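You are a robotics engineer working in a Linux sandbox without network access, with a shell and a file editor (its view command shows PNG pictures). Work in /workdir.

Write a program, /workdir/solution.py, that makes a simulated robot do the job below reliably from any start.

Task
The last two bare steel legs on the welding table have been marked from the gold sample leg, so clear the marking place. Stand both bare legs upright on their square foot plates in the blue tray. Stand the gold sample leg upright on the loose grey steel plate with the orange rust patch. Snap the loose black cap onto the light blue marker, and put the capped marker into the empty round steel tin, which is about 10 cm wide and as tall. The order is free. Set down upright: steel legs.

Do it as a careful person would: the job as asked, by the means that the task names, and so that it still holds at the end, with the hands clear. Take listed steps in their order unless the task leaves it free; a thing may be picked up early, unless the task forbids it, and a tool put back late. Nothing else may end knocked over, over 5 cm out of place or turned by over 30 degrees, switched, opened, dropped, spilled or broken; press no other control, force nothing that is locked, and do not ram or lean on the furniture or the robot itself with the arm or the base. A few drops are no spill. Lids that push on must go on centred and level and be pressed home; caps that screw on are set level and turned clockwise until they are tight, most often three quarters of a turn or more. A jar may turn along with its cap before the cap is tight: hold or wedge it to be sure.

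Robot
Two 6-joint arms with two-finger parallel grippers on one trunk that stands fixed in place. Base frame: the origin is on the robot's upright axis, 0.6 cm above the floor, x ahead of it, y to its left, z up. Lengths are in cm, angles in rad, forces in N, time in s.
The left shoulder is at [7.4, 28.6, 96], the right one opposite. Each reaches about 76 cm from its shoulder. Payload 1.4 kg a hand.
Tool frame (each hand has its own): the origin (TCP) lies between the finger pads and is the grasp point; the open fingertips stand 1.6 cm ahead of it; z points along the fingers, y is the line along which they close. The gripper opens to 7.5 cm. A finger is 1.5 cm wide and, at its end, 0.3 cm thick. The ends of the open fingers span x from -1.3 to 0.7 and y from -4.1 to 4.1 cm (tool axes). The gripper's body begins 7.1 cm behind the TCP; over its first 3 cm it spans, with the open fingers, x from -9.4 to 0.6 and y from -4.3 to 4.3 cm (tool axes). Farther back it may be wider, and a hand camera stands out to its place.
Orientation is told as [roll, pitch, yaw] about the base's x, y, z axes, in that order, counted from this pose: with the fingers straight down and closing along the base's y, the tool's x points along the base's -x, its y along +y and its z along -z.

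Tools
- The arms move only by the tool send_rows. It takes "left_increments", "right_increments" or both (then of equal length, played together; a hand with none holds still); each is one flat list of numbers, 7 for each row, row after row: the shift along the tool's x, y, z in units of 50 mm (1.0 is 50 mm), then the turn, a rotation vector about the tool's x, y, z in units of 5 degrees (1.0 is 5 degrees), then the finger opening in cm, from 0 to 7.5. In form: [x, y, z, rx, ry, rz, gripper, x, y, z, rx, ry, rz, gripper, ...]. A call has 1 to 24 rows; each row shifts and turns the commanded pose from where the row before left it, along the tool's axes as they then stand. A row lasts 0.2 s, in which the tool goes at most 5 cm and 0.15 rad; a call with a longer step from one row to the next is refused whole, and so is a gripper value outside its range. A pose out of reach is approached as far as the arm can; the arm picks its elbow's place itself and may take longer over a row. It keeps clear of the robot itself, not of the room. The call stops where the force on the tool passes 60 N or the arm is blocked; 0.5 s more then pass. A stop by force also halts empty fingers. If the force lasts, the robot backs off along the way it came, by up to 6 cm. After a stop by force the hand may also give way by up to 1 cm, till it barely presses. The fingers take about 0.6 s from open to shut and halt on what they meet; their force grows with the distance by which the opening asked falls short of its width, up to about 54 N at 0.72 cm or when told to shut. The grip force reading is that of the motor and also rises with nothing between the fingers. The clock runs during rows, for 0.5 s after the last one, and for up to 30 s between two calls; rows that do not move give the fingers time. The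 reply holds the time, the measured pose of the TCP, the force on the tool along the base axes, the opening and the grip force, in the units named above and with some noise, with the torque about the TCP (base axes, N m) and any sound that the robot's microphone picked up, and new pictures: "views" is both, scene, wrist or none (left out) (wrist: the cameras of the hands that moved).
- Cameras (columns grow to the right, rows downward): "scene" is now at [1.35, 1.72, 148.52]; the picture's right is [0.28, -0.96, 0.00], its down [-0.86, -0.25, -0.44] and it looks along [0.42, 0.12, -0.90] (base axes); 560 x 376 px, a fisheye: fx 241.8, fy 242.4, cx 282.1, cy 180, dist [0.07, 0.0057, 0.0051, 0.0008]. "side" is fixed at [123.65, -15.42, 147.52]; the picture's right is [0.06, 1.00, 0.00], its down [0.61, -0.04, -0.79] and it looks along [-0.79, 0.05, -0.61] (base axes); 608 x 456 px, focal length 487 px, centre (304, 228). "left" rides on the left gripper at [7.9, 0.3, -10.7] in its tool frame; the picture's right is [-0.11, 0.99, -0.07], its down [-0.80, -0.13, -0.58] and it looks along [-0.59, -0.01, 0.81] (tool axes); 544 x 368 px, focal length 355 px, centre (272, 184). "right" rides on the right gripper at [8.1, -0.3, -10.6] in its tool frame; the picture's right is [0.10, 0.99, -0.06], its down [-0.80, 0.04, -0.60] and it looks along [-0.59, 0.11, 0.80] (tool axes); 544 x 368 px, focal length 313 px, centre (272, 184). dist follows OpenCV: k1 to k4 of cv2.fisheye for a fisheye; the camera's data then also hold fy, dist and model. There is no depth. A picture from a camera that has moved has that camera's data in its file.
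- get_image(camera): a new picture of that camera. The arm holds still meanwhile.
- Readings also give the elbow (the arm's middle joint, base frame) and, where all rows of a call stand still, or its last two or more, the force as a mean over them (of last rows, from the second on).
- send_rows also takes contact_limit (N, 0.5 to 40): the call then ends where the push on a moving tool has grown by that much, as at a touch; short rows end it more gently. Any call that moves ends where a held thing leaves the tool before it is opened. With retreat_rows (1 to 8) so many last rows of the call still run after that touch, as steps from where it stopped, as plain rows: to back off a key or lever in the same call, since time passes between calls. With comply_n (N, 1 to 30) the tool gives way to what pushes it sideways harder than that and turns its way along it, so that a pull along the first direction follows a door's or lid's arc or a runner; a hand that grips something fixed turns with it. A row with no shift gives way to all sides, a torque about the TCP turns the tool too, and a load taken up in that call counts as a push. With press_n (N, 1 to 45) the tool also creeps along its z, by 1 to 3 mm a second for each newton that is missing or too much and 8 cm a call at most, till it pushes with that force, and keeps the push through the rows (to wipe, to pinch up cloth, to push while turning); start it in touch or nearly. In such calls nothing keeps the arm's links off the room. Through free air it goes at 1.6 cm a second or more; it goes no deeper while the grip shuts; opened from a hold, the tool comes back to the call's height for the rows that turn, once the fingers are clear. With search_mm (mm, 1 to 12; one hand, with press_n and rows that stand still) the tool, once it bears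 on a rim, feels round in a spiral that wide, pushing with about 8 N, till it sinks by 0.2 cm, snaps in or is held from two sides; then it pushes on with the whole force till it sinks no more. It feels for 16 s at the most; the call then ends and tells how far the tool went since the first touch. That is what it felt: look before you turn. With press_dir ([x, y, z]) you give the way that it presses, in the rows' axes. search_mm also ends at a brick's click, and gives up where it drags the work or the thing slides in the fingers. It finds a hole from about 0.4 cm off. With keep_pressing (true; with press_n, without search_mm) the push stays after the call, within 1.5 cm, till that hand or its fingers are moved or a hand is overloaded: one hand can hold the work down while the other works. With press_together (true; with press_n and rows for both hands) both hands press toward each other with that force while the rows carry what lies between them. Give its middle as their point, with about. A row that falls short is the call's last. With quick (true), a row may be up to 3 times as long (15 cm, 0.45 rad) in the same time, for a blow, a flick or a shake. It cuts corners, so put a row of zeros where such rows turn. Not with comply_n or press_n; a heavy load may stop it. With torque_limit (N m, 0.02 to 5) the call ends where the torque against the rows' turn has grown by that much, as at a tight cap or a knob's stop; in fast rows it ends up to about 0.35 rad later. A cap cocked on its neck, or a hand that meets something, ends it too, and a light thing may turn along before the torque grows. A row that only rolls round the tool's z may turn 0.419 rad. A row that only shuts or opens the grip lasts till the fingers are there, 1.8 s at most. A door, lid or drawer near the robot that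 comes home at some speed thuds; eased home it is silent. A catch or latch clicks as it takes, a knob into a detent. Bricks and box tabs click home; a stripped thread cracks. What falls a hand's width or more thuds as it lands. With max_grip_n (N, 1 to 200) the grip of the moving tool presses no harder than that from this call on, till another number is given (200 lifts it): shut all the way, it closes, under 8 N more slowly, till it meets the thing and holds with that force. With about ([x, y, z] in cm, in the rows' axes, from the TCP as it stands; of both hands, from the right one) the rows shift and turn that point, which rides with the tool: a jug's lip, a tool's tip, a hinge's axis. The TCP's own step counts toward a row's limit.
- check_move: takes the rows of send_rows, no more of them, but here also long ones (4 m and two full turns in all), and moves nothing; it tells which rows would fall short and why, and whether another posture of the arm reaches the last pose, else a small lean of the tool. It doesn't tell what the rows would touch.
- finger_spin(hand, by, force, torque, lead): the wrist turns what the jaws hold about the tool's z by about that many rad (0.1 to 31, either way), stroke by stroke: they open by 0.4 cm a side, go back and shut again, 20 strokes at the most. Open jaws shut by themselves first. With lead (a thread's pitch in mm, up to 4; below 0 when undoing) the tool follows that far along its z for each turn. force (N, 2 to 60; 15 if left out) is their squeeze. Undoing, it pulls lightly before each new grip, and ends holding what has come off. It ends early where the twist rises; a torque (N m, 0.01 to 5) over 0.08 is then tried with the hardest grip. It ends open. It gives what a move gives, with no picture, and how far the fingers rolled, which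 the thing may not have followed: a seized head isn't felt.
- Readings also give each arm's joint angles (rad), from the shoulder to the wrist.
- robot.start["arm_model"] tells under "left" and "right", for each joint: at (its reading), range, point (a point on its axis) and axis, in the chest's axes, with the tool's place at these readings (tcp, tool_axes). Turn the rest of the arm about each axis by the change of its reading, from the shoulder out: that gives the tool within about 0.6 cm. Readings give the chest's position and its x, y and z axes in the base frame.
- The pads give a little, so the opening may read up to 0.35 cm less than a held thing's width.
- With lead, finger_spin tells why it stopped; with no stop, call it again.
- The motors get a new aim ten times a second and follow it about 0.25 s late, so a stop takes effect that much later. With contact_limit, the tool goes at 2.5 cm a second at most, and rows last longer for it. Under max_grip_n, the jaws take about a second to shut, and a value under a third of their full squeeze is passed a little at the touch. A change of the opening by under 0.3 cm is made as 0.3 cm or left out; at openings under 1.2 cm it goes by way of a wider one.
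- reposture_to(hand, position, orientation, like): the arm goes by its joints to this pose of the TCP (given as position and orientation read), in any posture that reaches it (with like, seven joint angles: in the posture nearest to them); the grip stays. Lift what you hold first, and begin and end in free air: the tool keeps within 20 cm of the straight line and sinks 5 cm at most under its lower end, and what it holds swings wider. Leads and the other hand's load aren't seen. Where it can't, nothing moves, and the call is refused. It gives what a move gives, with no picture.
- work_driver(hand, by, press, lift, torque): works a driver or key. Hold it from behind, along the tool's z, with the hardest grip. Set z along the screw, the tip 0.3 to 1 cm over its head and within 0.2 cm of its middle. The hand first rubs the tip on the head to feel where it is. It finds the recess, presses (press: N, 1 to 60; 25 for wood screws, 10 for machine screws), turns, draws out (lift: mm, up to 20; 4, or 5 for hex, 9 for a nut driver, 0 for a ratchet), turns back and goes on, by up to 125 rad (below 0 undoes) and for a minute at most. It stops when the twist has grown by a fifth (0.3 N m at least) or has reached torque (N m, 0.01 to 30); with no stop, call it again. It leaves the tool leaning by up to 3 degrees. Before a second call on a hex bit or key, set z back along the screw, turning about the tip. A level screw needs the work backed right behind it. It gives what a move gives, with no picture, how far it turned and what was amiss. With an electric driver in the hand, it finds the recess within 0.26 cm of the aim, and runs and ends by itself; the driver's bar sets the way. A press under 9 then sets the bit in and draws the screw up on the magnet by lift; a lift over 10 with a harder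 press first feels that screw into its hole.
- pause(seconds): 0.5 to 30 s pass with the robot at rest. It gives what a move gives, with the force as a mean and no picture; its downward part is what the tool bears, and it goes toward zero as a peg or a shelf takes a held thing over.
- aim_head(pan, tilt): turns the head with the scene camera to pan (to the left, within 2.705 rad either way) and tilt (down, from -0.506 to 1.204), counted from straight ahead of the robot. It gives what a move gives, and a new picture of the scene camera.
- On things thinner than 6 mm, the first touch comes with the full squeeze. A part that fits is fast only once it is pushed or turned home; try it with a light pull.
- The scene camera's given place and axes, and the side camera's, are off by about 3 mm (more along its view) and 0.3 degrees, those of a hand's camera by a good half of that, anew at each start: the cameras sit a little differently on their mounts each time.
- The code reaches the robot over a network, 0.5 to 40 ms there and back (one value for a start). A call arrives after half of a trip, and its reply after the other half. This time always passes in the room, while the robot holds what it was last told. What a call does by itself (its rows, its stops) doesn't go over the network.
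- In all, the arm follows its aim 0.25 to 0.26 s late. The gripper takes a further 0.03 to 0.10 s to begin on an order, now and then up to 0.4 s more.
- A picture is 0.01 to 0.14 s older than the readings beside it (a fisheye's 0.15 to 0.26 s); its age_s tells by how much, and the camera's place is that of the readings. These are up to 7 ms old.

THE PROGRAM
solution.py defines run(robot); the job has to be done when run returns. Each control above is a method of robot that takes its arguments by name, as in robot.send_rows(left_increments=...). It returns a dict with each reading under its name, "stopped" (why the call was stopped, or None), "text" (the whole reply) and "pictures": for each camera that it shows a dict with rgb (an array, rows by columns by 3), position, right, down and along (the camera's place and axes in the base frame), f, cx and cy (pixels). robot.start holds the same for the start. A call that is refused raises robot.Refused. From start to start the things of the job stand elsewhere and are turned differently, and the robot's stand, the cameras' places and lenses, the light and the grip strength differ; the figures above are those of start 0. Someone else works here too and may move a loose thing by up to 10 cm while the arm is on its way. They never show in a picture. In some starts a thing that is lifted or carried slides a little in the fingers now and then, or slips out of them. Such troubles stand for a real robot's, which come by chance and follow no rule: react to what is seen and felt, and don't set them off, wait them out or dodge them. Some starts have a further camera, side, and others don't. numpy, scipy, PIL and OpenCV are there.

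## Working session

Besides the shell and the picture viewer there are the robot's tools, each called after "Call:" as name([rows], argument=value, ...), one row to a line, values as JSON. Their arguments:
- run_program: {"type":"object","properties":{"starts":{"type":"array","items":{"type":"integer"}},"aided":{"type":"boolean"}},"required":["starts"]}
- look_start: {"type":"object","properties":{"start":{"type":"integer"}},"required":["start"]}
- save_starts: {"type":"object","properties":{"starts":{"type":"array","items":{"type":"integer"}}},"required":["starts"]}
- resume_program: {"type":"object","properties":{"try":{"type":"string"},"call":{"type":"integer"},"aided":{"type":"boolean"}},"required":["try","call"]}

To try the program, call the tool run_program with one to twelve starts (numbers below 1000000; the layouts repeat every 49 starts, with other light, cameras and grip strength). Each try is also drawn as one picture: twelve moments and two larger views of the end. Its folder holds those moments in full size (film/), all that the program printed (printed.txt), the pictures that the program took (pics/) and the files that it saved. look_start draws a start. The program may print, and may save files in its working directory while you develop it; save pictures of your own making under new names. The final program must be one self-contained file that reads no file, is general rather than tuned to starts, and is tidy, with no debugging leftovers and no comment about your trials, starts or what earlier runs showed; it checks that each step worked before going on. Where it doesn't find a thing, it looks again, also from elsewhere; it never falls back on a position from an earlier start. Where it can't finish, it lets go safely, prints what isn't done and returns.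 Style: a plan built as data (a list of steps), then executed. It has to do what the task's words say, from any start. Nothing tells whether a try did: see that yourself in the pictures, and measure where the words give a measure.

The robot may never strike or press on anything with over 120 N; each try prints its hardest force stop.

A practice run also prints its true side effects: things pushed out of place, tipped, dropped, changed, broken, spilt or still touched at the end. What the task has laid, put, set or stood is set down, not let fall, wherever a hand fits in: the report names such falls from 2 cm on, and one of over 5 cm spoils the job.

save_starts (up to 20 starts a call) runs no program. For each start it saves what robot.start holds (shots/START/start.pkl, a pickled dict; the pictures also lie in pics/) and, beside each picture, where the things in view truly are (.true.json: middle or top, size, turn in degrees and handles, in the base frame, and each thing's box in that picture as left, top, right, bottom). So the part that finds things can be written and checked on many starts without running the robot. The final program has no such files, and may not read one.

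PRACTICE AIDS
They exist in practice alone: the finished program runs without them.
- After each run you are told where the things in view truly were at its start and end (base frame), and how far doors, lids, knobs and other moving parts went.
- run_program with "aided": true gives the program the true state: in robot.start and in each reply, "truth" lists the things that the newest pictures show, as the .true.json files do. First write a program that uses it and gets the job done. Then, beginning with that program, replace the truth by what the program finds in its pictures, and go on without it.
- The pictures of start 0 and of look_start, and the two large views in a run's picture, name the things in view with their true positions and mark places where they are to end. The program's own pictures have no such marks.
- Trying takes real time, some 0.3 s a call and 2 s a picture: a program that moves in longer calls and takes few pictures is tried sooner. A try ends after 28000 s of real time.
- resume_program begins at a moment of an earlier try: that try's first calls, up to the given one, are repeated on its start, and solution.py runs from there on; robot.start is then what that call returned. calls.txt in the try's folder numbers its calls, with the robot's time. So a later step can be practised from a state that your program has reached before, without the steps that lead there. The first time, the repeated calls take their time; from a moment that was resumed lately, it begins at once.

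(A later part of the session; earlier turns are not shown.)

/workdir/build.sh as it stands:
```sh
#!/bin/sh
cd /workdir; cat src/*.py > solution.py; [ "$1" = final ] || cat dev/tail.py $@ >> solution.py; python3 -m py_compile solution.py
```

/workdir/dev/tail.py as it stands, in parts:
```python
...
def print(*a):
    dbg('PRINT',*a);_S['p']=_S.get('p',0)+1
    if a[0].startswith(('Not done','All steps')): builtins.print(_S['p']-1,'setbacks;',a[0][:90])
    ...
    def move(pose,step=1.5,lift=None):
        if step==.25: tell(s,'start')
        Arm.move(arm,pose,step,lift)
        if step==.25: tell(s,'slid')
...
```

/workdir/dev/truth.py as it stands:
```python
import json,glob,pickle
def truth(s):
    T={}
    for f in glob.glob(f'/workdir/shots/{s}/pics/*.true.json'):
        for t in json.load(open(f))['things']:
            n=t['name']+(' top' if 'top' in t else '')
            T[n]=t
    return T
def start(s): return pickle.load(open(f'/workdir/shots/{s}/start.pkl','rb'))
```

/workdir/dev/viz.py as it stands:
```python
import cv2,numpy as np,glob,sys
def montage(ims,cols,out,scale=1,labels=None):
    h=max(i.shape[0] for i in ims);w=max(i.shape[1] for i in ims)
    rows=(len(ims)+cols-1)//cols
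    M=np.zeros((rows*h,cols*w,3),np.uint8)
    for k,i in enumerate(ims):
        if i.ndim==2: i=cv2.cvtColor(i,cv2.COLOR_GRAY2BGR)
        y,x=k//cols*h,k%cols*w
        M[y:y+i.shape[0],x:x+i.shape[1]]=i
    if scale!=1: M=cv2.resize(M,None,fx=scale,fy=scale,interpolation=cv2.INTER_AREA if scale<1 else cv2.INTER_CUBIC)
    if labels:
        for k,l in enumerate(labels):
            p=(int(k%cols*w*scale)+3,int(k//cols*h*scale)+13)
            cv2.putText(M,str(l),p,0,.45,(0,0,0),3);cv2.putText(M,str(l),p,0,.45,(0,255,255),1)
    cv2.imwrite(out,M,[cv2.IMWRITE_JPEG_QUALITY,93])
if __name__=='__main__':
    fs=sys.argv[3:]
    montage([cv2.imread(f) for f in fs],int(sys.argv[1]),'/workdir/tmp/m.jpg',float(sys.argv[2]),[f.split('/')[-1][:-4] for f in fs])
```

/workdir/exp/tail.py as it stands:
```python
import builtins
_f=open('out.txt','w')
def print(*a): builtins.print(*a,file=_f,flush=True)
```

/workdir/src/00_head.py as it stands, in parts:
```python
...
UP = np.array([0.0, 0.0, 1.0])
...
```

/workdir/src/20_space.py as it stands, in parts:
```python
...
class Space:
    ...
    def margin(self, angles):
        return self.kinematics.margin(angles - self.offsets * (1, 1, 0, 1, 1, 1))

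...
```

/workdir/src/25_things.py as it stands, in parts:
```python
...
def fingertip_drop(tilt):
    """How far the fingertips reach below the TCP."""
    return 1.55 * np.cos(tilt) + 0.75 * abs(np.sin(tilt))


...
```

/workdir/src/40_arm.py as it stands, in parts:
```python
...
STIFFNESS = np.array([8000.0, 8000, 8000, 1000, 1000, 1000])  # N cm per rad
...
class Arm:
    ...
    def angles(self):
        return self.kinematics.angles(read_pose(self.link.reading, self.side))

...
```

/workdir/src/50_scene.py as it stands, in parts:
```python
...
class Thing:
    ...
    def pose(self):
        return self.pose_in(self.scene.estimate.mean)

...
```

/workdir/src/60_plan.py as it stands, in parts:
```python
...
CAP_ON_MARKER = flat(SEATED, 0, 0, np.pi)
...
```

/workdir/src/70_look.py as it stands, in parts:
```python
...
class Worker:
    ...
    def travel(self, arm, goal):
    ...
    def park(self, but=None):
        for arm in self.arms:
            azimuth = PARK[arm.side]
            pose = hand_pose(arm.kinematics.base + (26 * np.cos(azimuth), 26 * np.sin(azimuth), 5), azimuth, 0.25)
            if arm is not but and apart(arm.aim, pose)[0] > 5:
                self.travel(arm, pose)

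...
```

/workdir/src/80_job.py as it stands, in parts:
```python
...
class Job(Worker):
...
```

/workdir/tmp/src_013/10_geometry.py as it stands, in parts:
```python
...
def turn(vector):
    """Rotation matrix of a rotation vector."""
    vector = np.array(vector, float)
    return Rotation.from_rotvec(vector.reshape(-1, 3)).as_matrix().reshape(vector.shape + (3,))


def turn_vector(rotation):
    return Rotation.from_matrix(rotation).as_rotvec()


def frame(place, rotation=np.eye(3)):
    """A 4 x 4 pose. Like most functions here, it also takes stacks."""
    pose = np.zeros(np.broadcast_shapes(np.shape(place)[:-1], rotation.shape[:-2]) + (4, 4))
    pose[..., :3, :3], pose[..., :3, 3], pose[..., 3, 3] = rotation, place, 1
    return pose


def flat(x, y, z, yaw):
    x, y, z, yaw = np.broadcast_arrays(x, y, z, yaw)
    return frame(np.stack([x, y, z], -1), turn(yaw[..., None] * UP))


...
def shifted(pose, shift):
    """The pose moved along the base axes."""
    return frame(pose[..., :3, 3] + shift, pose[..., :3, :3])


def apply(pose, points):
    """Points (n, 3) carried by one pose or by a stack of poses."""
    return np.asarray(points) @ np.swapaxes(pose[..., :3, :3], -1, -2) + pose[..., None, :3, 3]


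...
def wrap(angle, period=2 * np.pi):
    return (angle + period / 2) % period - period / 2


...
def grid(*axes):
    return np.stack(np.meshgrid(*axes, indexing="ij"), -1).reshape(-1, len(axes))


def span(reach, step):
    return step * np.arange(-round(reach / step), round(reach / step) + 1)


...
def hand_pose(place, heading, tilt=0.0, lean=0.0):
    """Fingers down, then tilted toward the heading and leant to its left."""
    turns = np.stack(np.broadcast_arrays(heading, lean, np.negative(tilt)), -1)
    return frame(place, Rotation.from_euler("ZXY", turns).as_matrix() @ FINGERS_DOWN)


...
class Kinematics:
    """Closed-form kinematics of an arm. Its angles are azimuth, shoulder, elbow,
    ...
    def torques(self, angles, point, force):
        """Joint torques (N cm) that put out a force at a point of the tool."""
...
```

```bash
cd /workdir && ls -la exp tmp | head -60; grep -l "check_move" -r exp runs/*/solution.py src_old | head; grep -c check_move runs/00*/calls.txt
```

```text
exp:
total 64
drwxr-xr-x  2 agent agent 4096 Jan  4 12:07 .
drwxr-xr-x 12 agent agent 4096 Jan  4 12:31 ..
-rw-r--r--  1 agent agent 4168 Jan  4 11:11 base.py
-rw-r--r--  1 agent agent 2256 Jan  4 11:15 bot2.py
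-rw-r--r--  1 agent agent 5386 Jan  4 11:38 bot3.py
-rw-r--r--  1 agent agent 1659 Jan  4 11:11 e1.py
-rw-r--r--  1 agent agent 2220 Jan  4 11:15 e2.py
-rw-r--r--  1 agent agent 2410 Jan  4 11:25 e3.py
-rw-r--r--  1 agent agent 1205 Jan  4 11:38 e4.py
-rw-r--r--  1 agent agent 2215 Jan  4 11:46 e5.py
-rw-r--r--  1 agent agent 2281 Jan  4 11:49 e6.py
-rw-r--r--  1 agent agent  804 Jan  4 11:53 e7.py
-rw-r--r--  1 agent agent 1594 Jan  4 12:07 e8.py
-rw-r--r--  1 agent agent   92 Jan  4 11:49 tail.py

tmp:
total 104368
drwxr-xr-x  3 agent agent     4096 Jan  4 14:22 .
drwxr-xr-x 12 agent agent     4096 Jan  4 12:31 ..
-rw-r--r--  1 agent agent     1677 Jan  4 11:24 a
-rw-r--r--  1 agent agent      704 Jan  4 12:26 a.py
-rw-r--r--  1 agent agent     1686 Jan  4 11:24 b
-rw-r--r--  1 agent agent      467 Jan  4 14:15 c1.py
-rw-r--r--  1 agent agent      933 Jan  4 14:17 c2.py
-rw-r--r--  1 agent agent     1525 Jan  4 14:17 c3.py
-rw-r--r--  1 agent agent      579 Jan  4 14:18 c4.py
-rw-r--r--  1 agent agent     1039 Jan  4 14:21 c5.py
-rw-r--r--  1 agent agent   322854 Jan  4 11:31 cal.pkl
-rw-r--r--  1 agent agent 80604291 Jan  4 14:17 cap_a.pkl
-rw-r--r--  1 agent agent 12030214 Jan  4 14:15 cap_b.pkl
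-rw-r--r--  1 agent agent  7928488 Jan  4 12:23 check.pkl
-rw-r--r--  1 agent agent     3639 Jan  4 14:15 e1.py
-rw-r--r--  1 agent agent    10835 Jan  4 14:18 e2.py
-rw-r--r--  1 agent agent     4549 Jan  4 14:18 e3.py
-rw-r--r--  1 agent agent      755 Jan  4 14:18 e4.py
-rw-r--r--  1 agent agent     1763 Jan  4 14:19 e5.py
-rw-r--r--  1 agent agent     2642 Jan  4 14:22 e6.py
-rw-r--r--  1 agent agent     1117 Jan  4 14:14 f2.py
-rw-r--r--  1 agent agent      842 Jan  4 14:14 f3.py
-rw-r--r--  1 agent agent   127473 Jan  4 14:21 m.jpg
-rw-r--r--  1 agent agent   562936 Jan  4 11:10 m_scene.jpg
-rw-r--r--  1 agent agent   744469 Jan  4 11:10 m_side.jpg
-rw-r--r--  1 agent agent  4115292 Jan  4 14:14 moves.pkl
-rw-r--r--  1 agent agent   322146 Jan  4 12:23 n.jpg
-rw-r--r--  1 agent agent     5986 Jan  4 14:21 plan.txt
drwxr-xr-x  2 agent agent     4096 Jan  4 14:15 src_013
runs/004_start0/calls.txt:0
runs/005_start3/calls.txt:0
runs/005_start4/calls.txt:0
runs/006_start0/calls.txt:0
runs/006_start1/calls.txt:0
runs/006_start11/calls.txt:0
runs/006_start2/calls.txt:0
runs/006_start27/calls.txt:0
runs/006_start3/calls.txt:0
runs/006_start4/calls.txt:0
runs/006_start5/calls.txt:0
runs/006_start6/calls.txt:0
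runs/006_start7/calls.txt:0
runs/006_start8/calls.txt:0
runs/006_start9/calls.txt:0
runs/007_start3/calls.txt:0
runs/007_start8/calls.txt:0
runs/008_start3/calls.txt:0
runs/008_start8/calls.txt:0
runs/009_start6/calls.txt:0
runs/009_start7/calls.txt:0
```

```bash
cd /workdir && cat exp/e2.py exp/e3.py; grep -h "STOP" runs/017_*/out.txt | cut -c1-260 | head -8
```

```text
def go(b):
    rng=np.random.default_rng(1)
    b.joint('left',hand_pose([36,10,92],0))
    b.joint('right',hand_pose([36,-10,99],np.pi/2,.75),views='wrist')
    b.grip['left']=1.5;b.line('left',b.cmd['left'],still=3);b.call('get_image',camera='right')
    b.grip['left']=7.5;b.joint('left',hand_pose([36,14,92],-np.pi/2));b.call('get_image',camera='right')
    b.joint('right',hand_pose([25,-45,100],-.6))
    h='left';K=b.kin[h]
    for name in ['plain','d1','d2','d3','kick']:
        rng=np.random.default_rng(1);E=[]
        for i in range(6):
            G=hand_pose(np.array([36,4,88])+rng.uniform(-1,1,3)*(2 if i%2 else .4),-np.pi/2,.5);q=K.angles(G)
            b.joint(h,G)
            D=np.array([5,14,9,8,8,7])*1e-3
            if name=='d1': b.send({h:list(K.pose(q+np.outer([(-1)**i*(2-1.5*i/12) for i in range(12)]+[0],D)))})
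            if name=='d2': b.send({h:list(K.pose(q+np.outer([(-1)**(i//2)*(1.6-1.1*i/22) for i in range(22)]+[0],D)))})
            if name=='d3': b.send({h:list(K.pose(q+np.outer([(-1)**i*(2-1.5*i/22) for i in range(22)]+[0],D*[1,1,-1,1,1,1])))})
            if name=='kick':
                k=D*.7
                for it in range(6):
                    e=q-b.q(h);sg=np.sign(e)*(abs(e)>.0015)
                    print('   ',(e*1000).round(),(k*1000).round())
                    b.send({h:list(K.pose(q+np.outer([1,1,1,0],sg*k)))})
                    k=np.maximum(k+sg*(q-b.q(h))*.8,0)
            b.show(h,name)
    z=b.truth['marker']['centre'][2]-.65
    c=(np.array(b.truth['marker']['centre'])+b.truth['rusty plate']['centre'])/2
    c=np.array(b.truth['rusty plate']['centre']);z+=.5
    b.joint('left',hand_pose([30,30,100],0))
    h='right';b.grip[h]=2
    for tilt in (0,.5):
        b.joint(h,hand_pose([c[0],c[1],z+22],0,0))
        b.line(h,hand_pose([c[0],c[1],z+5],0,tilt));b.show(h)
        for dz in [3,2.5,2,1.5,1,.5,0,-.5,-1,-2,3,5]:
            b.line(h,hand_pose([c[0],c[1],z+dz],0,tilt),step=1,still=2);b.show(h,f'{dz} {z:.2f}')
    A=b.cmd[h]
    r=b.line(h,shifted(A,[0,0,-8]),step=.5,contact_limit=5);b.show(h,'contact');print(r['text'])
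    b.line(h,b.cmd[h],still=2);b.show(h,'rest')
    b.line(h,shifted(b.cmd[h],[0,0,5]),still=2);b.show(h,'up5')
def solids(b,h):
    S=list(TRUNK)
    for n,t in b.truth.items():
        if 'size' not in t: continue
        if 'top' in t: c=np.add(t['top'],[0,0,1.7]);sz=[30,24,4]
        else: c=t['centre'];sz=t['size']
        if 'marker' in n: continue
        S.append(Solid(flat(*c,np.radians(t['yaw'])),np.array(sz)/2))
    o='left' if h=='right' else 'right'
    B=np.vstack([link_balls(b.kin[o],b.q(o)),carried(b.pose(o),np.array([(-4,0,-6,9),(0,0,-1,5),(8,0,-12,4),(-4,0,-15,5.)]))])
    return S+[Solid(frame(x[:3]),np.full(3,x[3]),x[3]) for x in B]
def goto(b,h,G,z,**k):
    P=Space(b.kin[h],solids(b,h),z).route(b.cmd[h],G,3)
    if P is None: print('no route');return
    b.send({h:list(P[1:-1][1::2])+[P[-1]]*2},**k)
def park(b,h,az):
    K=b.kin[h];return hand_pose(K.base+[27*np.cos(az),27*np.sin(az),5],az,.25)
def look(b,h,c,z,rng,dist):
    K=b.kin[h];N=400
    az=np.arctan2(*(c-K.base)[1::-1])
    P=hand_pose(np.zeros(3),az+rng.normal(size=N)*.6,rng.uniform(-.3,.7,N),rng.normal(size=N)*.12)
    a=np.radians(rng.uniform(20,32,N));d=rng.uniform(*dist,N)
    t=np.c_[7.9-d*np.sin(a),rng.normal(size=N),-10.7+d*np.cos(a)]
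    P=shifted(P,c-np.einsum('nij,nj->ni',P[:,:3,:3],t))
    ok=Space(K,solids(b,h),z).room(P)>2.5
    if ok.any(): goto(b,h,P[ok][0],z,views='wrist')
    else: print('no look',h,c)
def go(b):
    t=b.truth;z=t['marker']['centre'][2]-.65;rng=np.random.default_rng(int(abs(b.last['left_position'][0])*100))
    C={n:np.array(v.get('centre',v.get('top'))) for n,v in t.items() if 'size' in v}
    c=C['blue steel tray'];pan=np.arctan2(c[1],c[0])
    goto(b,'left',park(b,'left',1.5),z);goto(b,'right',park(b,'right',-1.7 if pan>-.4 else -2.4),z)
    b.call('aim_head',pan=0.,tilt=.95)
    b.call('aim_head',pan=float(pan)+.3,tilt=.9)
    b.call('aim_head',pan=float(pan)-.3,tilt=.9)
    for h in SIDES:
        for n,dist in [('marked steel leg',(25,36)),('quench tin',(22,34)),('marker cap',(15,24)),('blue steel tray',(30,42)),('marker',(18,30)),('rusty plate',(24,36)),('fresh steel leg',(25,36)),('gold sample leg',(25,42))]:
            if n not in C or norm((C[n]-b.kin[h].base)[:2])>(80 if 'leg' in n or 'tray' in n else 60): continue
            if h=='left' and n in('rusty plate','fresh steel leg','gold sample leg'): continue
            c=C[n].copy()
            if 'leg' in n: c[2]-=5
            look(b,h,c,z,rng,dist)
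        if h=='left': goto(b,h,park(b,h,1.5),z)
[1087 2693] STOP time: 2692.8
[1335 3183] STOP time: 3182.6
[1811 4454] STOP time: 4453.7
[248 534] STOP time: 533.6
[993 2001] STOP time: 2001.3
[1064 2136] STOP time: 2135.7
[1393 2803] STOP time: 2802.9
[1458 2924] STOP time: 2924.0
```

```bash
cd /workdir && export OPENBLAS_NUM_THREADS=1; cat dev/load.py | head -40; grep -h "PRINT.*stopped" runs/01[3-7]_*/out.txt | cut -d' ' -f3- | cut -c1-250 | sort | uniq -c | sort -rn | head; grep -B4 -m2 "STOP" runs/017_start0/out.txt | cut -c1-200;  grep -B3 -m2 "STOP" runs/017_start11/out.txt | cut -c1-200
```

```text
import glob,sys,pickle,time,json,os
sys.path.insert(0,'/workdir/dev')
for _f in sorted(glob.glob('/workdir/src/*.py')): exec(compile(open(_f).read(),_f,'exec'))
from viz import montage
from truth import truth,start
np.set_printoptions(precision=2,suppress=True,linewidth=200)
def jac(K,a):
    M=K.pose(a);o=[]
    for i in range(6):
        b=a.copy();b[i]+=1e-4;N=K.pose(b)
        o.append(np.r_[(N-M)[:3,3]/100,turn_vector(N[:3,:3]@M[:3,:3].T)]/1e-4)
    return np.array(o).T
def runs(pat): return sorted(glob.glob(f'/workdir/runs/{pat}'),key=lambda f:(f.split('/')[-1][:3],int(f.split('start')[-1].split('_')[0])))
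def log(r): return pickle.load(open(r+'/log.pkl','rb'))
def bgr(x): return np.ascontiguousarray(np.clip(x,0,255).astype(np.uint8)[...,::-1])
NAMES={'blue steel tray':TRAY,'quench tin':TIN,'gold sample leg':GOLD_LEG,'rusty plate':PLATE,'fresh steel leg':BARE_LEG,'marked steel leg':BARE_LEG,'marker':MARKER,'marker cap':CAP}
def tpose(t):
    n=t['name'];y=np.radians(t['yaw'])
    if 'top' in t: return flat(*np.subtract(t['top'],[0,0,.27]),y)
    if 'marker' in n: return flat(*t['centre'],y+np.pi/2)
    return flat(*np.subtract(t['centre'],[0,0,t['size'][2]/2]),y)
class Fake:
    def __init__(s,st): s.reading=dict(st)
    def call(s,n,**k): return s.reading
def perr(A,B,kind): return norm((A-B)[:2,3]),abs(np.degrees(wrap(yaw_of(A)-yaw_of(B),kind.period)))*(kind.period>1)
def overlay(sc,v,rgb,things,S=1,cols=None):
    im=bgr(rgb);im[v.free<.5]=im[v.free<.5]//2+np.uint8([40,0,40]);im=cv2.resize(im,None,fx=S,fy=S,interpolation=cv2.INTER_CUBIC)
    for t in things:
        e=sc.edges(v,t,sc.estimate.mean)[0]
        for q in v.pixels(apply(sc.relative(v,t,sc.estimate.mean),e)):
            q=q*.7+q.mean(0)*.3
            if abs(q).max()<2000: cv2.line(im,*[tuple(x) for x in np.round(((q+.5)*S-.5)*16).astype(int)],cols[t] if cols else (0,255,0),1,cv2.LINE_AA,4)
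    return im
      4 PRINT snap the cap onto the marker: the right arm was stopped: stopped in row 5 (right hand): the arm was blocked; the commanded pose is now the measured one
      2 PRINT snap the cap onto the marker: the left arm was stopped: stopped in row 5 (left hand): the arm was blocked; the commanded pose is now the measured one
      1 PRINT stand the first bare leg in the tray: the right arm was stopped: stopped in row 4 (right hand): the held thing left the tool; the commanded pose is now the measured one
      1 PRINT stand the first bare leg in the tray: the right arm was stopped: stopped in row 11 (right hand): the held thing left the tool; the commanded pose is now the measured one
      1 PRINT stand the first bare leg in the tray: the left arm was stopped: stopped in row 8 (left hand): the held thing left the tool; the commanded pose is now the measured one
      1 PRINT snap the cap onto the marker: the right arm was stopped: stopped in row 4 (right hand): the arm was blocked; the commanded pose is now the measured one
      1 PRINT snap the cap onto the marker: the left arm was stopped: stopped in row 4 (left hand): the arm was blocked; the commanded pose is now the measured one
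      1 PRINT snap the cap onto the marker: the left arm was stopped: stopped in row 11 (left hand): the arm was blocked; the commanded pose is now the measured one
```

```bash
cd /workdir && export OPENBLAS_NUM_THREADS=1; grep -l "arm was blocked" runs/01[3-7]_*/out.txt; for f in $(grep -l "arm was blocked" runs/017_*/out.txt | head -3); do grep -B4 -m1 "STOP" $f | cut -c1-200; done; echo; grep -h -B3 -A3 "HEARD.*snap" runs/0*/out.txt | cut -c1-170 | head -60
```

```text
runs/017_start12/out.txt
runs/017_start5/out.txt
runs/017_start8/out.txt
[1083 2686]     press -24 [47.22 57.29 82.74] [-0.5   0.44 -0.22] [ 13. -18.   1.  85.   3.  45.] [0.2, -1.3, 23.0] 1.63
[1084 2688]     press -28 [47.09 57.33 82.17] [-0.63  0.48 -0.56] [ 16. -14.  -5. 113.  -2.  59.] [2.0, 1.9, 25.3] 1.63
[1085 2689]     press -32 [47.2  57.43 81.94] [-0.52  0.57 -0.23] [ 15. -17.  -6.  95.  -1.  41.] [1.4, 0.2, 29.0] 1.63
[1086 2691]     press -36 [47.21 57.52 81.7 ] [-0.51  0.67 -0.24] [ 15. -20.   4.  82.  16.  37.] [-0.3, -1.3, 34.1] 1.63
[1087 2693] STOP time: 2692.8
[244 528]     press -16 [ 47.43 -26.73  85.36] [ 0.53 -0.17 -0.31] [  2.   7. -15. -36. -12. -18.] [3.0, -1.5, 13.2] 1.55
[245 529]     press -20 [ 47.05 -26.45  84.71] [ 0.15  0.11 -0.65] [  6.   5.   1. -45. -20. -25.] [1.1, 1.1, 17.8] 1.52
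[246 531]     press -24 [ 47.18 -26.28  84.11] [ 0.27  0.28 -0.6 ] [ 11.   2.   4. -64. -18. -24.] [2.3, 2.3, 21.2] 1.52
[247 532]     press -28 [ 47.14 -25.74  83.69] [ 0.23  0.82 -0.42] [ 24.   2.  -3. -50. -16. -33.] [1.6, 3.4, 26.7] 1.52
[248 534] STOP time: 533.6
[1379 2572]     press -16 [52.71 48.24 83.78] [-0.37  0.73 -0.16] [17.  8. -7.  8. -3. 23.] [-1.2, -3.2, 17.6] 1.55
[1380 2574]     press -20 [52.81 48.26 83.68] [-0.27  0.75 -0.1 ] [ 16.  11. -15.  13.  -6.  17.] [-2.1, -3.0, 21.9] 1.55
[1381 2575]     press -24 [52.82 48.12 83.43] [-0.26  0.61 -0.25] [13.  7. -2. -3. -1.  9.] [-0.6, -2.3, 26.6] 1.55
[1382 2577]     press -28 [52.89 48.12 82.9 ] [-0.19  0.61 -0.53] [12. 15. -7. -6.  1.  5.] [1.7, 0.5, 29.8] 1.55
[1383 2578] STOP time: 2578.3

[304 673]     press -3 [48.45 -8.03 85.49] [-0.07 -0.07 -0.28] [-1. -5.  8. -3. 19.  0.] [0.6, -0.8, 2.6] 1.53
[305 675]     press -6 [48.59 -7.87 85.26] [ 0.06  0.09 -0.23] [ -1.  -6.   4. -11.  25.  -3.] [1.2, 1.7, 5.5] 1.53
[306 676]     press -9 [48.54 -7.83 85.16] [ 0.01  0.13 -0.1 ] [  0. -11.   8. -13.  25.  -3.] [0.7, 3.0, 7.9] 1.53
[307 678] HEARD snap
[307 678]     press -12 [48.61 -7.79 84.95] [ 0.08  0.18 -0.21] [ -0.  -5.  -0. -10.  26.   4.] [0.8, 0.2, 10.2] 1.53
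[310 683]     TRUE after [49.4, -8.7, 81.7] 0 [49.5, -8.7, 87.2] 0 dist 5.50
[310 683] > stow_marker
--
[495 1011]     press -12 [46.06 15.91 84.89] [-0.42 -0.09 -0.1 ] [ -7.  -6.   8.   9. -16.  -5.] [1.4, -3.1, 11.6] 1.62
[496 1013]     press -15 [46.11 15.84 84.81] [-0.37 -0.17 -0.08] [ -7.  -1.  -2.  20. -15.  -9.] [-0.4, 0.5, 16.0] 1.62
[497 1014]     press -18 [46.07 15.95 84.66] [-0.41 -0.05 -0.15] [ -6.  -1.   4.  14. -11.  -8.] [0.2, -0.6, 18.9] 1.62
[498 1016] HEARD snap
[498 1016]     press -21 [45.97 15.86 84.5 ] [-0.51 -0.14 -0.16] [ -9.  -3.   8.  12. -14. -10.] [0.5, -1.3, 21.9] 1.62
[501 1021]     TRUE after [47.1, 16.0, 81.6] 1 [47.0, 16.1, 87.1] 1 dist 5.50
[501 1021] > stow_marker
--
[1266 2383]     press -8 [ 43.54 -22.61  84.01] [ 0.17 -0.5  -0.12] [-11.  18. -35.  47. -16. -25.] [-3.2, 4.3, 7.8] 1.49
[1267 2385]     press -12 [ 43.53 -22.63  83.91] [ 0.16 -0.52 -0.11] [-12.  15. -33.  43. -19. -21.] [-3.4, 3.9, 12.6] 1.49
[1268 2386]     press -16 [ 43.54 -22.62  83.82] [ 0.16 -0.51 -0.08] [-11.  14. -34.  45. -21. -20.] [-2.8, 2.4, 17.9] 1.49
[1269 2388] HEARD snap
[1269 2388]     press -20 [ 43.5  -22.62  83.69] [ 0.13 -0.52 -0.13] [-12.  15. -35.  47. -24. -21.] [-1.3, 0.7, 21.1] 1.49
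[1271 2391]     TRUE after [43.4, -21.8, 78.7] 2 2 rel [ 0.11 -0.09  5.4 ] dyaw 102 dist 5.40 
[1275 2402] PRINT snap the cap onto the marker: the cap didn't snap on
--
[555 1432]     press -12 [46.6  52.13 83.83] [-0.1   0.12 -0.26] [ 2. -3.  0. -3. 23. 16.] [-1.8, -0.8, 10.8] 1.45
[556 1434]     press -16 [46.73 52.31 83.6 ] [ 0.03  0.3  -0.23] [  3.   0.  -6. -13.  19.  17.] [0.5, 2.8, 15.5] 1.45
[557 1435]     press -20 [46.55 52.11 83.39] [-0.15  0.1  -0.21] [  3.  -5.   6. -11.  17.  19.] [-1.4, -2.2, 20.1] 1.45
[558 1437] HEARD snap
[558 1437]     press -24 [46.79 52.25 83.13] [ 0.09  0.24 -0.26] [  1.  -1.  -4. -19.  23.  18.] [0.9, 2.8, 22.0] 1.43
[560 1440]     TRUE after [48.1, 50.9, 78.2] 4 4 rel [-0.32 -0.28  5.4 ] dyaw 139 dist 5.42 
[564 1451] PRINT snap the cap onto the marker: the cap didn't snap on
--
[829 1693]     press -8 [ 50.81 -23.23  84.63] [-0.14  0.09 -0.08] [  1.   9.   8. -37.  -0.   7.] [0.0, 0.3, 8.2] 1.67
[830 1694]     press -12 [ 50.69 -23.18  84.43] [-0.26  0.14 -0.2 ] [  3.   2.  12. -11.  -1. -11.] [-0.8, -0.7, 13.0] 1.67
[831 1696]     press -16 [ 50.88 -23.17  84.24] [-0.07  0.16 -0.19] [  3.  15.   3. -38.  -0.   5.] [-0.3, 0.3, 16.1] 1.67
[832 1698] HEARD snap
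[832 1698]     press -20 [ 50.87 -23.22  84.12] [-0.08  0.1  -0.12] [ 2.  2.  4. -6. -2. -5.] [-1.4, -0.5, 22.4] 1.67
[834 1701]     TRUE after [50.7, -22.6, 79.0] 1 1 rel [0.  0.  5.5] dyaw -102 dist 5.50 
[838 1712] PRINT snap the cap onto the marker: the cap didn't snap on
```

```bash
cd /workdir && cat > dev/x_chk.py <<'E'
def _run(robot):
    job=Job(robot);L,R=job.arms
    builtins.print(L.kinematics.wrist,L.kinematics.limits,L.kinematics.upper,L.kinematics.fore,L.kinematics.neck)
    job.park()
    L.opening=R.opening=1.5
    A=hand_pose(np.array([36,8,100.]),-np.pi/2,.5);B=hand_pose(np.array([36,-8,100.]),np.pi/2,.5)
    job.travel(L,shifted(A,(0,8,0)));job.travel(R,shifted(B,(0,-8,0)));L.move(A);R.move(B)
    def rows(arm,poses):
        steps=inv([arm.command,*poses[:-1]])@poses
        return np.c_[steps[:,:3,3]/5,turn_vector(steps[:,:3,:3])/np.radians(5),np.full(len(steps),1.5)].ravel().tolist()
    d=np.outer(np.arange(1,25)*.5,(0,1,0))
    r=robot.check_move(left_increments=rows(L,shifted(A,-d)),right_increments=rows(R,shifted(B,d)));builtins.print(r['text'][:1200])
    r=robot.check_move(left_increments=rows(L,shifted(A,-2*d)));builtins.print(r['text'][:1200])
    for c in ('left','right','scene'): robot.get_image(camera=c)
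E
./build.sh dev/x_chk.py
```

```text
(no output)
```

Call:
run_program(starts=[0], aided=true)

```text
start 0: the program ran to its end; ended at 50 s after 18 calls; force stops 0; side effects: none; picture: runs/018_start0/film.png
truly, at the start (base frame, cm): fresh steel leg middle [57.6, -26.6, 80.3], turned 63.0 degrees; blue steel tray top [60.6, 0.9, 71.7], turned 171.0 degrees; marked steel leg middle [56.8, 22.5, 80.3], turned 179.0 degrees; gold sample leg middle [75.5, -34.0, 80.3], turned -34.0 degrees; rusty plate middle [36.8, -28.0, 71.7], turned 10.0 degrees; marker middle [45.9, -15.1, 72.1], turned -89.0 degrees; quench tin middle [28.2, 14.0, 76.4], turned 45.0 degrees; marker cap middle [37.6, -6.5, 72.1], turned -86.0 degrees; blue steel tray middle [60.6, 0.9, 73.4], turned 171.0 degrees
truly, at the end (base frame, cm): fresh steel leg middle [57.6, -26.6, 80.3], turned 63.0 degrees; blue steel tray top [60.6, 0.9, 71.7], turned 171.0 degrees; marked steel leg middle [56.8, 22.5, 80.3], turned 179.0 degrees; gold sample leg middle [75.5, -34.0, 80.3], turned -34.0 degrees; rusty plate middle [36.8, -28.0, 71.7], turned 10.0 degrees; marker middle [45.9, -15.1, 72.1], turned -89.0 degrees; quench tin middle [28.2, 14.0, 76.4], turned 45.0 degrees; marker cap middle [37.6, -6.5, 72.1], turned -86.0 degrees; blue steel tray middle [60.6, 0.9, 73.4], turned 171.0 degrees
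truly, parts that move: drill switch turns from 0 (shut) to 90 (open) degrees: 0 at the start, 0 to 0 on the way, 0 at the end
[ -4.4   -0.   -16.63] [[-3.02  2.58]
 [-1.54  2.06]
 [ 0.15  2.81]
 [-1.3   1.78]
 [-1.54  1.54]
 [-2.06  2.06]] 26.396852085049833 25.224769572783018 7.405707937004354
every row is in reach
left hand would fall short: row 10, 11, 12, 13, 14, 15, 16, 17, 18, 19, 20, 21, 22, 23, 24 (row 10: the arm would meet the other arm; short by 0.5 cm and 0.0 rad; no clear posture reaches the last pose from here)
```

```bash
cd /workdir && export OPENBLAS_NUM_THREADS=1; cat dev/truth.py; cat > tmp/buck.py <<'E'
exec(open('/workdir/dev/load.py').read())
from scipy.linalg import null_space,eigh
st=start(0);KL,KR=Kinematics(st,'left'),Kinematics(st,'right')
def G(x,h,t,r): return hand_pose(np.array([x,0,0.]),h,t)@frame(-(fingertip_drop(t)-r)/np.cos(t)*UP)
def analyse(M,gm,gc,pa,pb):
    A=M@frame((-4,0,0),turn((pa,0,0)))@gm;B=M@frame((-4,0,0),turn((pb,0,0)))@CAP_ON_MARKER@gc
    q=np.r_[KL.angles(A),KR.angles(B)];p=M[:3,3];u=M[:3,0];a=apply(inv(A),[p])[0];b=apply(inv(B),[p])[0]
    f=lambda q:apply(KL.pose(q[:6]),[a])[0]-apply(KR.pose(q[6:]),[b])[0]
    e=1e-3*np.eye(12);J=np.array([(f(q+d)-f(q-d))/2e-3 for d in e]).T
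    H=np.array([[(f(q+d+g)-f(q+d-g)-f(q-d+g)+f(q-d-g))@u/4e-6 for d in e] for g in e])
    K=np.diag(np.r_[STIFFNESS,STIFFNESS]);N=null_space(J)
    w=eigh(-N.T@H@N,N.T@K@N,eigvals_only=True)
    tq=J.T@u;c=q+36*tq/np.diag(K)
    return 'Pcr',1/w[::-1][:2],'soft %.2f'%(tq**2/np.diag(K)).sum(),'tq',tq.round(),'margin %.2f %.2f'%(min(KL.margin(q[:6]),KR.margin(q[6:])),min(KL.margin(c[:6]),KR.margin(c[6:])))
if __name__=='__main__':
  for X in (25,36):
   for t in (0,.3,.55):
    for x in (-4.5,-1,1.5):
        print(X,t,x,*analyse(flat(X,0,98,-np.pi/2),G(x,0,t,.65),G(-.6,0,t,.75),0,0))
E
python3 tmp/buck.py
```

```text
import json,glob,pickle
def truth(s):
    T={}
    for f in glob.glob(f'/workdir/shots/{s}/pics/*.true.json'):
        for t in json.load(open(f))['things']:
            n=t['name']+(' top' if 'top' in t else '')
            T[n]=t
    return T
def start(s): return pickle.load(open(f'/workdir/shots/{s}/start.pkl','rb'))
25 0 -4.5 Pcr [104.04 178.18] soft 1.23 tq [-19.   2. -19. -20. -10.   0.  19.   2. -19. -21.   9.  -0.] margin 0.10 0.83
25 0 -1 Pcr [106.85 178.23] soft 1.25 tq [-19.   2. -20. -21. -10.   0.  19.   2. -19. -21.   9.  -0.] margin 0.10 0.83
25 0 1.5 Pcr [107.86 177.06] soft 1.26 tq [-19.   2. -19. -21.  -9.   0.  19.   2. -19. -21.   9.  -0.] margin 0.10 0.83
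25 0.3 -4.5 Pcr [ 86.91 156.57] soft 1.20 tq [-19.   1. -18. -19. -12.   0.  19.   2. -20. -21.  10.  -0.] margin 0.39 0.90
25 0.3 -1 Pcr [ 88.6  178.36] soft 1.23 tq [-19.   2. -19. -20. -11.   0.  19.   2. -20. -21.  10.  -0.] margin 0.40 0.96
25 0.3 1.5 Pcr [ 89.36 186.7 ] soft 1.25 tq [-19.   2. -20. -21. -10.   0.  19.   2. -20. -21.  10.  -0.] margin 0.40 0.99
25 0.55 -4.5 Pcr [ 78.73 139.55] soft 1.01 tq [-19.   1. -15. -16. -13.   0.  19.   2. -19. -18.  10.  -0.] margin 0.56 0.67
25 0.55 -1 Pcr [ 79.14 142.14] soft 1.04 tq [-19.   1. -17. -17. -11.   0.  19.   2. -19. -18.  10.  -0.] margin 0.62 0.76
25 0.55 1.5 Pcr [ 79.43 144.2 ] soft 1.06 tq [-19.   1. -18. -18. -10.   0.  19.   2. -19. -18.  10.  -0.] margin 0.64 0.81
36 0 -4.5 Pcr [ 99.98 198.22] soft 1.18 tq [-30.   1. -14. -16. -13.   0.  30.   1. -13. -18.  12.  -0.] margin -0.10 0.31
36 0 -1 Pcr [103.49 196.4 ] soft 1.20 tq [-30.   1. -14. -17. -13.   0.  30.   1. -13. -18.  12.  -0.] margin -0.10 0.31
36 0 1.5 Pcr [105.34 194.54] soft 1.21 tq [-30.   1. -13. -18. -12.   0.  30.   1. -13. -18.  12.  -0.] margin -0.10 0.31
36 0.3 -4.5 Pcr [ 86.5  155.48] soft 1.16 tq [-30.   1. -13. -14. -15.   0.  30.   1. -14. -17.  13.  -0.] margin 0.26 0.74
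36 0.3 -1 Pcr [ 88.35 183.49] soft 1.19 tq [-30.   1. -14. -16. -14.   0.  30.   1. -14. -17.  13.  -0.] margin 0.26 0.74
36 0.3 1.5 Pcr [ 89.4  210.77] soft 1.20 tq [-30.   1. -14. -17. -13.   0.  30.   1. -14. -17.  13.  -0.] margin 0.26 0.74
36 0.55 -4.5 Pcr [ 81.93 127.91] soft 1.01 tq [-30.   1. -11. -12. -15.   0.  30.   1. -14. -15.  13.  -0.] margin 0.46 0.52
36 0.55 -1 Pcr [ 82.76 131.35] soft 1.03 tq [-30.   1. -13. -13. -14.   0.  30.   1. -14. -15.  13.  -0.] margin 0.49 0.58
36 0.55 1.5 Pcr [ 83.25 134.87] soft 1.04 tq [-30.   1. -14. -14. -13.   0.  30.   1. -14. -15.  13.  -0.] margin 0.51 0.62
```

```bash
cd /workdir && export OPENBLAS_NUM_THREADS=1; cat > tmp/meet.py <<'E'
__name__='x'
exec(open('/workdir/tmp/buck.py').read())
def ev(K,M,g,u):
    A=M@g;q=K.angles(A);p=M[...,:3,3]
    a=inv(g)[:3,3]
    tq=K.torques(q,a,u);c=q+40*tq/STIFFNESS
    return np.minimum(K.margin(q)-.15,K.margin(c)),abs(tq[...,3:]).max(-1),(tq**2/STIFFNESS).sum(-1)
X,Y,Z,yaw,slope=grid((26,32,38,44),(-8,0,8),(97,105),span(.6,.2),span(.4,.2)).T
M=frame(np.c_[X,Y,Z],turn(np.outer(yaw-np.pi/2,UP))@turn(np.outer(-slope,(0,1,0))));u=M[:,:3,0]
PH=np.arange(-3.1,3.1,.1)
for TS in ((-.2,.1,.4,.7),(.1,.4,.7),(.4,.7)):
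    ra=np.array([[ev(KL,M@frame((0,0,0),turn((p,0,0))),frame((-4,0,0))@G(-4,0,t,.65),u) for t in TS] for p in PH])
    rb=np.array([[ev(KR,M@frame((0,0,0),turn((p,0,0))),frame((-4,0,0))@CAP_ON_MARKER@G(-.6,0,t,.75),-u) for t in TS] for p in PH])
    ma,mb=ra[:,:,0].min(1),rb[:,:,0].min(1)
    S=np.minimum(ma[:,None],mb[None])-10*(abs(wrap(PH[:,None]-PH))<1.29)[...,None]
    for sel in (slice(None),(Y==0)&(abs(yaw)<.01)&(abs(slope)<.01)):
      idx=np.arange(len(X))[sel];T=S[...,sel]
      for k in np.argsort(-T.ravel())[:4]:
        i,j,m=np.unravel_index(k,T.shape);m=idx[m];print(TS,np.array([X[m],Y[m],Z[m],yaw[m],slope[m],PH[i],PH[j],S[i,j,m]]),ra[i,:,1:,m].max(0),rb[j,:,1:,m].max(0))
E
python3 tmp/meet.py
```

```text
(-0.2, 0.1, 0.4, 0.7) [26.   -8.   97.    0.4   0.4  -0.3   1.    0.25] [23.08  0.75] [17.76  0.42]
(-0.2, 0.1, 0.4, 0.7) [32.    0.   97.    0.4   0.4  -0.2   1.1   0.23] [20.75  0.69] [17.99  0.49]
(-0.2, 0.1, 0.4, 0.7) [32.    8.   97.    0.6   0.4  -0.3   1.    0.22] [19.25  0.62] [18.    0.56]
(-0.2, 0.1, 0.4, 0.7) [26.    0.   97.    0.4   0.4  -0.3   1.    0.21] [21.06  0.67] [17.38  0.45]
(-0.2, 0.1, 0.4, 0.7) [38.    0.   97.    0.    0.    0.2   1.5  -0.05] [16.94  0.61] [17.94  0.51]
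(-0.2, 0.1, 0.4, 0.7) [32.    0.   97.    0.    0.    0.1   1.4  -0.09] [18.38  0.61] [17.47  0.48]
(-0.2, 0.1, 0.4, 0.7) [32.    0.   97.    0.    0.    0.2   1.5  -0.09] [18.7   0.62] [17.9   0.48]
(-0.2, 0.1, 0.4, 0.7) [32.    0.   97.    0.    0.    0.1   1.5  -0.09] [18.38  0.61] [17.9   0.48]
(0.1, 0.4, 0.7) [26.    0.   97.   -0.4  -0.4   0.8  -0.5   0.39] [17.48  0.47] [18.96  0.57]
(0.1, 0.4, 0.7) [26.   -8.   97.    0.2   0.4  -0.4   0.9   0.38] [18.7   0.61] [15.91  0.43]
(0.1, 0.4, 0.7) [26.    0.   97.   -0.2  -0.4   1.   -0.3   0.38] [16.56  0.44] [18.97  0.61]
(0.1, 0.4, 0.7) [26.   -8.   97.    0.4   0.4  -0.6   0.8   0.36] [18.8   0.57] [17.27  0.44]
(0.1, 0.4, 0.7) [38.    0.   97.    0.    0.    0.1   1.4   0.11] [15.92  0.6 ] [17.69  0.52]
(0.1, 0.4, 0.7) [44.   0.  97.   0.   0.   0.2  1.5  0.1] [15.76  0.63] [17.96  0.55]
(0.1, 0.4, 0.7) [ 44.     0.   105.     0.     0.     0.4    1.7    0.09] [15.78  0.62] [17.88  0.53]
(0.1, 0.4, 0.7) [32.    0.   97.    0.    0.    0.    1.3   0.08] [17.43  0.59] [16.79  0.49]
(0.4, 0.7) [ 26.    -8.   105.     0.2    0.4   -0.3    1.     0.54] [19.13  0.54] [16.4   0.44]
(0.4, 0.7) [ 26.     0.   105.    -0.2   -0.4    1.1   -0.2    0.48] [17.12  0.46] [19.1   0.54]
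(0.4, 0.7) [ 26.    -8.   105.     0.2    0.4   -0.2    1.1    0.47] [20.49  0.6 ] [16.95  0.43]
(0.4, 0.7) [ 26.    -8.   105.     0.2    0.4   -0.3    1.1    0.47] [19.13  0.54] [16.95  0.43]
(0.4, 0.7) [44.    0.   97.    0.    0.    0.1   1.4   0.24] [15.8   0.58] [17.8   0.55]
(0.4, 0.7) [ 38.     0.   105.     0.     0.     0.3    1.6    0.23] [14.94  0.56] [17.99  0.49]
(0.4, 0.7) [38.    0.   97.    0.    0.    0.    1.3   0.22] [15.18  0.55] [17.27  0.52]
(0.4, 0.7) [44.    0.   97.    0.    0.    1.4   0.1   0.19] [17.96  0.55] [14.56  0.61]
```

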